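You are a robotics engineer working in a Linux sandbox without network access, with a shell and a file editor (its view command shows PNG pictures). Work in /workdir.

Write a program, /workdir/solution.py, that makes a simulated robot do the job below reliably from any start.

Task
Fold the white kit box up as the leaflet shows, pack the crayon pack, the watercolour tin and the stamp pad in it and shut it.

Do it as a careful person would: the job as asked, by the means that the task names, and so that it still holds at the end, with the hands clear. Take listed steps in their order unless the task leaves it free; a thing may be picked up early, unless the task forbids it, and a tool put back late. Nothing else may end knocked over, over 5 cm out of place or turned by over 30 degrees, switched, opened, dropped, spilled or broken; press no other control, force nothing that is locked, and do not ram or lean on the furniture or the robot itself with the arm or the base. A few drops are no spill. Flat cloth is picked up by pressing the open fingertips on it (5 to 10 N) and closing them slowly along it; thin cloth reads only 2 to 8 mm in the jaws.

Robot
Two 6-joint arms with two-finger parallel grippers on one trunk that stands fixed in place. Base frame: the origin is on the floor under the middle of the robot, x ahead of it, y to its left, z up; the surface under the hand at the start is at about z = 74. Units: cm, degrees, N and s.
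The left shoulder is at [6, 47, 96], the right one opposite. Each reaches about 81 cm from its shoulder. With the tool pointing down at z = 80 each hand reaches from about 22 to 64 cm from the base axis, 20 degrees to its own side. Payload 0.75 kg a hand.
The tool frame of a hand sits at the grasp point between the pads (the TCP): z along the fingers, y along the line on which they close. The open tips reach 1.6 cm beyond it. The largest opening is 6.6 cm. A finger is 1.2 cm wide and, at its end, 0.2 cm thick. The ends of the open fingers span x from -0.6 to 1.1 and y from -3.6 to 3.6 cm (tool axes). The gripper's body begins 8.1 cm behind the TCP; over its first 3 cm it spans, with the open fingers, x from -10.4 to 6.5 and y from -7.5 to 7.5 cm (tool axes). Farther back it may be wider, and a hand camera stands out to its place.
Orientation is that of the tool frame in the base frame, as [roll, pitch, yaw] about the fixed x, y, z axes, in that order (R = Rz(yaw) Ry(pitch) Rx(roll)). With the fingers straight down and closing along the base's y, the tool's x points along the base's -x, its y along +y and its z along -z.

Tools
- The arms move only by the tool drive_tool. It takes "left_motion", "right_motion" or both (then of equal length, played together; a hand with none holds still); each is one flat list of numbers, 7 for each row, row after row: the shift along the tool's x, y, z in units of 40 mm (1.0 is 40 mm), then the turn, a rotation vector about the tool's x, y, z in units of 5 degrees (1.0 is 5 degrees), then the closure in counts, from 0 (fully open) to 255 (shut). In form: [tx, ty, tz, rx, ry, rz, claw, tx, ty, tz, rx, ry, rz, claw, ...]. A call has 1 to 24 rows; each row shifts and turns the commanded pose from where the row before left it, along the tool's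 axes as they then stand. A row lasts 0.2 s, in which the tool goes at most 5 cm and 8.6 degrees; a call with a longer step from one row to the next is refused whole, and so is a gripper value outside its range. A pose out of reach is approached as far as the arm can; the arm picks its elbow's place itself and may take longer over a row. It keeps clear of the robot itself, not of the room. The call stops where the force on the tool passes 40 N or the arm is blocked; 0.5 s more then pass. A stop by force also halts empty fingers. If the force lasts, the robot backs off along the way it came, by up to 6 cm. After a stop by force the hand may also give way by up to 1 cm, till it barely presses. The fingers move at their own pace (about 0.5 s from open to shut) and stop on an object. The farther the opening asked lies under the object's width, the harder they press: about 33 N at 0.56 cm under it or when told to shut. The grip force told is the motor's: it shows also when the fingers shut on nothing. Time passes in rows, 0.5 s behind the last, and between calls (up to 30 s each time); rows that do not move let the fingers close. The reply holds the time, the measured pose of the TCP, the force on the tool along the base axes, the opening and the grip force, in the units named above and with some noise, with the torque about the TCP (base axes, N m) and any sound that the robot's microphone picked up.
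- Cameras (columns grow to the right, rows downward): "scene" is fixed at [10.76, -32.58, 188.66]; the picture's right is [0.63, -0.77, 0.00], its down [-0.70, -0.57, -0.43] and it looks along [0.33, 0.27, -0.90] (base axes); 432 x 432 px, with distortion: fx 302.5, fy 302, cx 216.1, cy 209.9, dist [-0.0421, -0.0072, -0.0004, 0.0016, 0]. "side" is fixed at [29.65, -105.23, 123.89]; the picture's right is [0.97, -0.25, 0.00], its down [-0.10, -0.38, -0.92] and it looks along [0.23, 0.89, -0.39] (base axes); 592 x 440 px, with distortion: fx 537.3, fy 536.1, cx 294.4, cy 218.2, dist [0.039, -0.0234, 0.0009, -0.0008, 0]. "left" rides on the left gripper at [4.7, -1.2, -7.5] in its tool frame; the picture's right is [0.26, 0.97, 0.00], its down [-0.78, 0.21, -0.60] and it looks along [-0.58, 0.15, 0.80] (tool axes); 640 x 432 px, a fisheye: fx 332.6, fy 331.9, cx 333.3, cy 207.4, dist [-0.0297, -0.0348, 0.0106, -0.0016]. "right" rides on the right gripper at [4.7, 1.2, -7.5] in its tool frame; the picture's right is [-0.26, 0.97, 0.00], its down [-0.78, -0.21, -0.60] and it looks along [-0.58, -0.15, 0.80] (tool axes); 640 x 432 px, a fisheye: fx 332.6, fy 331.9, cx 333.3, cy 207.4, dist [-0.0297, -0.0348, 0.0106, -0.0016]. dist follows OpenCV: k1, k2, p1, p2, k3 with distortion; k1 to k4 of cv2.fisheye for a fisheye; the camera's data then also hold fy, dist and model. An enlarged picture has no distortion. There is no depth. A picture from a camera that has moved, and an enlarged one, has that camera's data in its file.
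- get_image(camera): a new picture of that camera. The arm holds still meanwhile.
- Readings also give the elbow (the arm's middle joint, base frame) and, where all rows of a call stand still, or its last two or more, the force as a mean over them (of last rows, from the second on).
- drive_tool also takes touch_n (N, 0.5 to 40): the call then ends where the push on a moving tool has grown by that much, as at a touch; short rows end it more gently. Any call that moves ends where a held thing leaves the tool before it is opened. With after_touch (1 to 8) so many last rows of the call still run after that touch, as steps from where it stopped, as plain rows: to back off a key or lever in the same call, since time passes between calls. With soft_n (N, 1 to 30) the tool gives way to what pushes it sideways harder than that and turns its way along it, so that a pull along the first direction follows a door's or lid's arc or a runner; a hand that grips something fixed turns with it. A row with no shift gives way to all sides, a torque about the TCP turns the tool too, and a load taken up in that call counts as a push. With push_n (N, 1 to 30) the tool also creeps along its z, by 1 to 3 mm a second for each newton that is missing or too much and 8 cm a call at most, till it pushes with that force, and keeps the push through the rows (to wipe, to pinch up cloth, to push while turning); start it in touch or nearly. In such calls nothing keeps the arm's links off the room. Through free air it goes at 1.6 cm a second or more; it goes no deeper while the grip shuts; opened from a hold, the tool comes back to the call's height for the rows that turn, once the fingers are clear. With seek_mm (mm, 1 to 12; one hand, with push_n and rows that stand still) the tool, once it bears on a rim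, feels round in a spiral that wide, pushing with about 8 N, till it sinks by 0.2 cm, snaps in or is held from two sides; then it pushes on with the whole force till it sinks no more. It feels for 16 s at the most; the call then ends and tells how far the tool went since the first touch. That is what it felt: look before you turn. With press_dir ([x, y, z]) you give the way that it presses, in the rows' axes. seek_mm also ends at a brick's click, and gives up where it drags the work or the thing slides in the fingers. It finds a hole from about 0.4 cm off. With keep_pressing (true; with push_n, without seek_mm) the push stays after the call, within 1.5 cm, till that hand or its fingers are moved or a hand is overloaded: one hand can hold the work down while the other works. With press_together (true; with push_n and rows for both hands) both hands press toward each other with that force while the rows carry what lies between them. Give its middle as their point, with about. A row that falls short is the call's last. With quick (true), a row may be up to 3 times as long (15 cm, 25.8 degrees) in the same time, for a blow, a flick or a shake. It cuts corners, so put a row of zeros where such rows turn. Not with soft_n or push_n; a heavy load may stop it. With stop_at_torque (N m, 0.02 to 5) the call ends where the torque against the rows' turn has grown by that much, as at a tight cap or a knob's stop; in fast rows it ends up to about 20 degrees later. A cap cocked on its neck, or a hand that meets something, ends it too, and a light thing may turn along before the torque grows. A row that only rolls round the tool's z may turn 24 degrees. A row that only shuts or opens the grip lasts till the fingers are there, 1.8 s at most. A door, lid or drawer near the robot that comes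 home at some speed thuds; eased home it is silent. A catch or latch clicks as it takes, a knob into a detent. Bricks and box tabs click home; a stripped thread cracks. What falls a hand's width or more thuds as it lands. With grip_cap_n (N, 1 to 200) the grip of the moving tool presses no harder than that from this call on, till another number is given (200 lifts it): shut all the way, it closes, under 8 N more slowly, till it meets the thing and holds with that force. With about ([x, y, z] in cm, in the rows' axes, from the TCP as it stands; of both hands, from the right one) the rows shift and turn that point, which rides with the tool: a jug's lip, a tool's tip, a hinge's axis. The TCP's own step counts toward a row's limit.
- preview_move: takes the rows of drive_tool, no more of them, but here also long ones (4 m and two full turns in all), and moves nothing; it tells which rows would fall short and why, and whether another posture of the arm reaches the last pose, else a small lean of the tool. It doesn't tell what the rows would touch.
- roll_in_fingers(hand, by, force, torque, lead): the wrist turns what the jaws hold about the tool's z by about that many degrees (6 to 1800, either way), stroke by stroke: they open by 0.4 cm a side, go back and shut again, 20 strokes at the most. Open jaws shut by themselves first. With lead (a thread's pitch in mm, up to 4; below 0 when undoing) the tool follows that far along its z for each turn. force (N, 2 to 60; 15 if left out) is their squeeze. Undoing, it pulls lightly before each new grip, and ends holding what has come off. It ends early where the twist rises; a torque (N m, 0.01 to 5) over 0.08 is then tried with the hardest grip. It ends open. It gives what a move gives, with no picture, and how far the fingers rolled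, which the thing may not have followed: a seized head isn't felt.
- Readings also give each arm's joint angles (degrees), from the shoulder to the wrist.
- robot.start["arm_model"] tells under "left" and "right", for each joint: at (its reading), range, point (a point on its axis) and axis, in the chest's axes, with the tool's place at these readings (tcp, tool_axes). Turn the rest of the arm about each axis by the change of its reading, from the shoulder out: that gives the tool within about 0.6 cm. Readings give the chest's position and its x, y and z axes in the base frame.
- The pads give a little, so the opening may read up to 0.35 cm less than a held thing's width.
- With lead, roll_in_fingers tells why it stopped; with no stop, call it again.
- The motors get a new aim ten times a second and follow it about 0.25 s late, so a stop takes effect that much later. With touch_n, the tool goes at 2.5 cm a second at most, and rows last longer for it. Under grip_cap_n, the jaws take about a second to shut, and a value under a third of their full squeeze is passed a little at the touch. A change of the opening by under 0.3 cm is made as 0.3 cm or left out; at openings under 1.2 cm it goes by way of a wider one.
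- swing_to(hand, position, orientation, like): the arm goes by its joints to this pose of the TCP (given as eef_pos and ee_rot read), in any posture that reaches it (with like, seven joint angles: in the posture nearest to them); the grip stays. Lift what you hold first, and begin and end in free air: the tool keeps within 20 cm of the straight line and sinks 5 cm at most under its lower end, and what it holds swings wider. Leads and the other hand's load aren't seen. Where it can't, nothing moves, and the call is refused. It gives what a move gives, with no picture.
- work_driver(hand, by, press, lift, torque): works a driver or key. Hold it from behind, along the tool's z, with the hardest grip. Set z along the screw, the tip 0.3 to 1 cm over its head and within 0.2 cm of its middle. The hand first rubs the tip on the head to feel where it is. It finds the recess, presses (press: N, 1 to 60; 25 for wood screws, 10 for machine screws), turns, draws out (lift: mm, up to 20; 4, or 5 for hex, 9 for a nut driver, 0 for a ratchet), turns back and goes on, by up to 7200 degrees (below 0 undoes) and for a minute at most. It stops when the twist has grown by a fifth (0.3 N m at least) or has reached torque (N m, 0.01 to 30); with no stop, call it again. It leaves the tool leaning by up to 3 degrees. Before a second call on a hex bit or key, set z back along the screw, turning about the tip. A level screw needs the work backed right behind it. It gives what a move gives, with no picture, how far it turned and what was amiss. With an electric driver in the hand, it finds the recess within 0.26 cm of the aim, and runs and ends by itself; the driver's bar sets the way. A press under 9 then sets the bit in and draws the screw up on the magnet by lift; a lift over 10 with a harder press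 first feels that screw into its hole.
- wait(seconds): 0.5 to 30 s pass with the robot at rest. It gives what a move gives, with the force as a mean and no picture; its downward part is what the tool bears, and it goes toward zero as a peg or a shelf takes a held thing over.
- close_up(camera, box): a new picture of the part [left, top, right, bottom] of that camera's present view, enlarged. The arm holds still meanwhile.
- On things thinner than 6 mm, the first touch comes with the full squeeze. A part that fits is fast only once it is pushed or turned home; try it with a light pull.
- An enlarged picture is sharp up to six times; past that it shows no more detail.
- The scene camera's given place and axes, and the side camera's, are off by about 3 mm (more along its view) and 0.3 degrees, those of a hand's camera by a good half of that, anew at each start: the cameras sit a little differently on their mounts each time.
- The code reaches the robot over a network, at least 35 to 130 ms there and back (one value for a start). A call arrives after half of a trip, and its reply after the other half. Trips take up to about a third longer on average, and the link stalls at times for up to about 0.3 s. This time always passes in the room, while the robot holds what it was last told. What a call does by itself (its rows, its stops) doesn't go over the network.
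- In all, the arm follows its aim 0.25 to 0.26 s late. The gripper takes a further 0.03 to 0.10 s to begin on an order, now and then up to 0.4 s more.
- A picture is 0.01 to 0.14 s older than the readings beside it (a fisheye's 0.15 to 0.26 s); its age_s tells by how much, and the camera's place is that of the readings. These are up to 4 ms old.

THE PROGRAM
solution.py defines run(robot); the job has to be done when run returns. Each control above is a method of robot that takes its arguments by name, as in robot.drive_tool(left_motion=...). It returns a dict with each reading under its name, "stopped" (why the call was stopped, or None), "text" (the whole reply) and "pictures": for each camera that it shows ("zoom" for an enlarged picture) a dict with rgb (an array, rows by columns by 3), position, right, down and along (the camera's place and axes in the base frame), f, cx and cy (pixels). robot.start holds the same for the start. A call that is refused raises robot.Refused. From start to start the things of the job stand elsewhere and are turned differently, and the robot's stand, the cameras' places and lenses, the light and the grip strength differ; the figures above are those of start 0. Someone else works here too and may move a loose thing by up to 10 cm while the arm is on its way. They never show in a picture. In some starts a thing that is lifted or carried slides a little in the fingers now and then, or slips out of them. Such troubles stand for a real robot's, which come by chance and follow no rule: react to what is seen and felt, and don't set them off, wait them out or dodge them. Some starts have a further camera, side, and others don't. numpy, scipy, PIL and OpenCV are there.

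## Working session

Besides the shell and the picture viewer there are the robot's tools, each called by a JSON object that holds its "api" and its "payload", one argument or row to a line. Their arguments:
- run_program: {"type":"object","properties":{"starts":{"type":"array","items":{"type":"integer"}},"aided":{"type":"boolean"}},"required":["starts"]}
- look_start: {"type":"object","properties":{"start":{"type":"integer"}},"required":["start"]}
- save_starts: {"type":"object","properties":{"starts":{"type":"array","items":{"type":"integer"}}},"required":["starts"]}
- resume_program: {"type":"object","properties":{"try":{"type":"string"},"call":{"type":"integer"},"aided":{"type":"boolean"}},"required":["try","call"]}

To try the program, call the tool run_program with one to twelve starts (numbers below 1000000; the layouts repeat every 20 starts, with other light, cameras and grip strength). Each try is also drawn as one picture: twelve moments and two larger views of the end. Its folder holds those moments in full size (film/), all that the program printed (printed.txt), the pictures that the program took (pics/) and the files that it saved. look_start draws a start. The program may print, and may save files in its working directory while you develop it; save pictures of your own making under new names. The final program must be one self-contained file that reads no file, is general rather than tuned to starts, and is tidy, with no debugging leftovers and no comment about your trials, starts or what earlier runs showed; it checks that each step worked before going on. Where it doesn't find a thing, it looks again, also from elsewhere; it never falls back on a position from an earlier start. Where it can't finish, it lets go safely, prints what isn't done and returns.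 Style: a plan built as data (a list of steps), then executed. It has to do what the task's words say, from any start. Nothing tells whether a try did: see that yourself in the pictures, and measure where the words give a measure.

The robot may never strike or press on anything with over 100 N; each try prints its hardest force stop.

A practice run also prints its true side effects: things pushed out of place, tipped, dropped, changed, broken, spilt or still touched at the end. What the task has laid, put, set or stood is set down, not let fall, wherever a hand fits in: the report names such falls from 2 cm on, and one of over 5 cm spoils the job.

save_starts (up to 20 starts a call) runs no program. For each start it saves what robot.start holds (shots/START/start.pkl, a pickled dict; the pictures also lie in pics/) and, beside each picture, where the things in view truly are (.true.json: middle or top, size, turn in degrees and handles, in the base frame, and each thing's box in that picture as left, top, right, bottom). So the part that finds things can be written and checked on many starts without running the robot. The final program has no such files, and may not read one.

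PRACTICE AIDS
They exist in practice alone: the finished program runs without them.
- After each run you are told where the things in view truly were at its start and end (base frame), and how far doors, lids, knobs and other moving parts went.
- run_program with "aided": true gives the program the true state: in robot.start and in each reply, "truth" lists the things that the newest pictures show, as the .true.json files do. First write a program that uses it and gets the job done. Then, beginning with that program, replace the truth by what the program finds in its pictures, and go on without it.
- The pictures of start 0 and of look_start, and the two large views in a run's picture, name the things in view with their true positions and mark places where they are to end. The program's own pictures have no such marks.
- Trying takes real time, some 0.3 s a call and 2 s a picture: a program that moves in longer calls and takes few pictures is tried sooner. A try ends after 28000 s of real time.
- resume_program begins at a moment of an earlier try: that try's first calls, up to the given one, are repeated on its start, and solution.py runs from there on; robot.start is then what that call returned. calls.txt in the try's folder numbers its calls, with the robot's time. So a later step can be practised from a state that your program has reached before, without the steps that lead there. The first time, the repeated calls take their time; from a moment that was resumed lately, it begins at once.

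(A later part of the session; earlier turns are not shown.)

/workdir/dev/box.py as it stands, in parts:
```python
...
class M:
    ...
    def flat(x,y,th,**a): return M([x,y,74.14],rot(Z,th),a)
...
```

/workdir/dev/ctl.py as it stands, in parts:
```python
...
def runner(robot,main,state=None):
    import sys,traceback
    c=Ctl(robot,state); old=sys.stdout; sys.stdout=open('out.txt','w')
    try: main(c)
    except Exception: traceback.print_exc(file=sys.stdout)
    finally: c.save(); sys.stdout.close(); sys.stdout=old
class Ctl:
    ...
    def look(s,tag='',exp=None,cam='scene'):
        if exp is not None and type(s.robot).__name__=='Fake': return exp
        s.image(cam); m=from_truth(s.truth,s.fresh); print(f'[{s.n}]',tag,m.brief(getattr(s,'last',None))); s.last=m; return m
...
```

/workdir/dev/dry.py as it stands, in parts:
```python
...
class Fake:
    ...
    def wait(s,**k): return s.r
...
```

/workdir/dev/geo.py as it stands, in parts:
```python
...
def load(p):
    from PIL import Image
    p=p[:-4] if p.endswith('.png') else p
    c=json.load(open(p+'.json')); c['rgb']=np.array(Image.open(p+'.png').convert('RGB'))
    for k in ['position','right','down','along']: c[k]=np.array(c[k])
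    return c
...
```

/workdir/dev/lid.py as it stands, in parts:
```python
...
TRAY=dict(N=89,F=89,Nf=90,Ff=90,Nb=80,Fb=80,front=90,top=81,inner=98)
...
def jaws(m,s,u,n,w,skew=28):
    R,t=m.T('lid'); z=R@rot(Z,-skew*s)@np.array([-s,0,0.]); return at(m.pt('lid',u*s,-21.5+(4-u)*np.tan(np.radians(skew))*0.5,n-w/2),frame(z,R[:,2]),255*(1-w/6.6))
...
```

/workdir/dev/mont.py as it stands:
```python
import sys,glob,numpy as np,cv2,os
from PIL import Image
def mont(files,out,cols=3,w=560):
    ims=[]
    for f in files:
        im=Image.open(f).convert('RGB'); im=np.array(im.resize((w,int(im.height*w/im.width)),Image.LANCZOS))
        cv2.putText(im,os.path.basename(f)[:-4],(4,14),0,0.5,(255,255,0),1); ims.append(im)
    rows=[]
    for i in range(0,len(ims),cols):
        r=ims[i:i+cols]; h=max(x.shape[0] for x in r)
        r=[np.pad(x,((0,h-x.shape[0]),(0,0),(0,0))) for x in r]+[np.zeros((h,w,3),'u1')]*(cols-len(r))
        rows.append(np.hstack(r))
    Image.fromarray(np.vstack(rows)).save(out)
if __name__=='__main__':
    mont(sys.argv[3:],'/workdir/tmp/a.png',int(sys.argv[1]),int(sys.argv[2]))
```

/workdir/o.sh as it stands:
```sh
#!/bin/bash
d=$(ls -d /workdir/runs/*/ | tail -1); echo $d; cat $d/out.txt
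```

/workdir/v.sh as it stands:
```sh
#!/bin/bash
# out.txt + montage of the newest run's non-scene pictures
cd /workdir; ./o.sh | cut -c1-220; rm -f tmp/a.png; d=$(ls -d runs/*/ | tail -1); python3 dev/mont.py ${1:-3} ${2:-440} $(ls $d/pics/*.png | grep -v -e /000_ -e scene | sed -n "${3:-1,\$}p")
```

```bash
cd /workdir && ./v.sh 3 440
```

```text
/workdir/runs/064_start4/
[300] grip right 120 3.51 [1.3, -0.5, 3.9]
[306]  o [35.  -7.1 74.1] th 57.2 up [-0. -0.] Nf=90 N=89 front=90 top=72 inner=107 Nb=82 back=26 Ff=90 F=88 Fb=81 flap=63 lid=8 Nw=1
  CLOSE wrist flip right [ 46.  19. 135.  50. -53. -95.] [ 54.  19. 108.   0.  51. -93.]
  swing [ 54.  19. 109.   0.  51. -94.] [-0.3 -0.4 -0.6] None | chest axes: [[1.0, 0.0, 0.0], [0.0, 1.0, 0.0], [0.0, 0.0, 1.0]]
[313] grip right 255 0.19 [1.3, 2.6, 6.7]
[315] grip right 110 3.78 [-2.7, -5.6, 1.4]
[317] slid o [32.9 -3.8 74.2] th 54 up [-0.  0.] 
[322]  l tip [35.37 -2.87 74.5 ] err [ 0.49 -0.15  1.98] F [-4.8, 9.3, 16.7] w 0.0 q [  63   49   74  -12   42 -146]
[323] L o [33.  -4.  74.1] th 54 up [-0.  0.] 
[329] grip right 255 0.19 [-2.6, -1.7, 4.4]
[330] held o [33.1 -4.1 74.2] th 54 up [-0. -0.] back=28 Nw=-1
   right tip on Nw [-11.3 -22.   -0.6] z [0.82 0.58 0.  ] y [ 0.03 -0.05  1.  ] F [-2.6, -1.7, 4.4] err [-0.  -0.2 -0.3]
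[334] over o [33.4 -4.6 74.1] th 56 up [0. 0.] back=25 Fb=81 lid=10 Nw=117
   right tip on Nw [-11.6 -20.4  -0.1] z [ 0.8   0.6  -0.04] y [ 0.06 -0.    1.  ] F [-9.0, 0.0, -1.8] err [-0.7  0.7 -0.7]
[337] grip right 60 5.05 [4.5, 2.6, -2.6]
[339] rest o [33.3 -4.6 74.2] th 55 up [-0. -0.] back=20 Fb=78 lid=9 Nw=66
[345] (8, 3.0, 5) o [33.3 -4.6 74.1] th 55 up [-0.  0.] Nw=106
   right tip on lid [ -8.5 -22.6   0.2] z [ 0.88  0.47 -0.01] y [0.01 0.   1.  ] F [-5.7, -3.6, 5.1] err [-0.4 -0.4 -0.3]
[347] (6.5, 2.7, 3.6) o [33.4 -4.6 74.1] th 56 up [0. 0.] back=17 Nw=125
   right tip on lid [ -7.  -22.    1.2] z [ 0.88  0.47 -0.03] y [0.01 0.05 1.  ] F [-5.8, -4.2, 4.8] err [-0.4 -0.4 -0.5]
[349] (4, 2.2, 2.4) o [33.5 -4.5 74.1] th 57 up [0. 0.] back=19 lid=10 Nw=152
   right tip on lid [ -5.1 -21.3   0.7] z [ 0.89  0.45 -0.02] y [ 0.02 -0.    1.  ] F [-5.7, -3.6, 4.9] err [-0.4 -0.4 -0.4]
[353] rest o [33.5 -4.5 74.1] th 57 up [-0.  0.] lid=6 Nw=69
```

View /workdir/tmp/a.png

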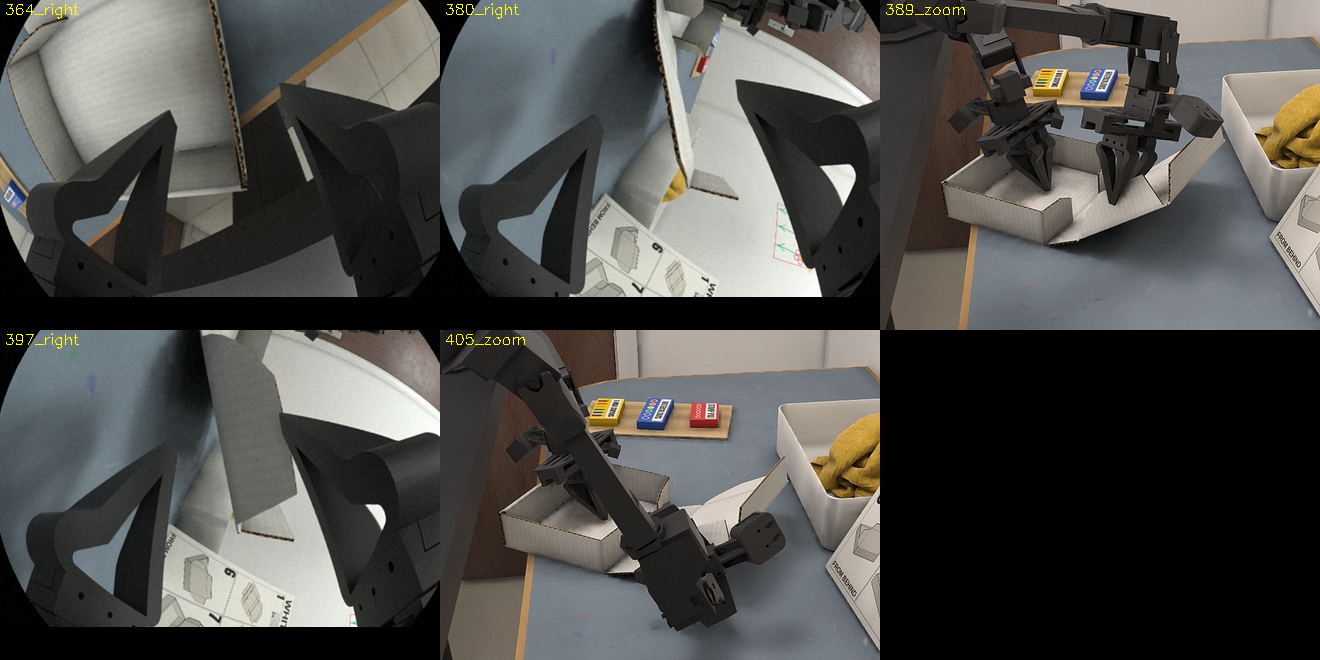

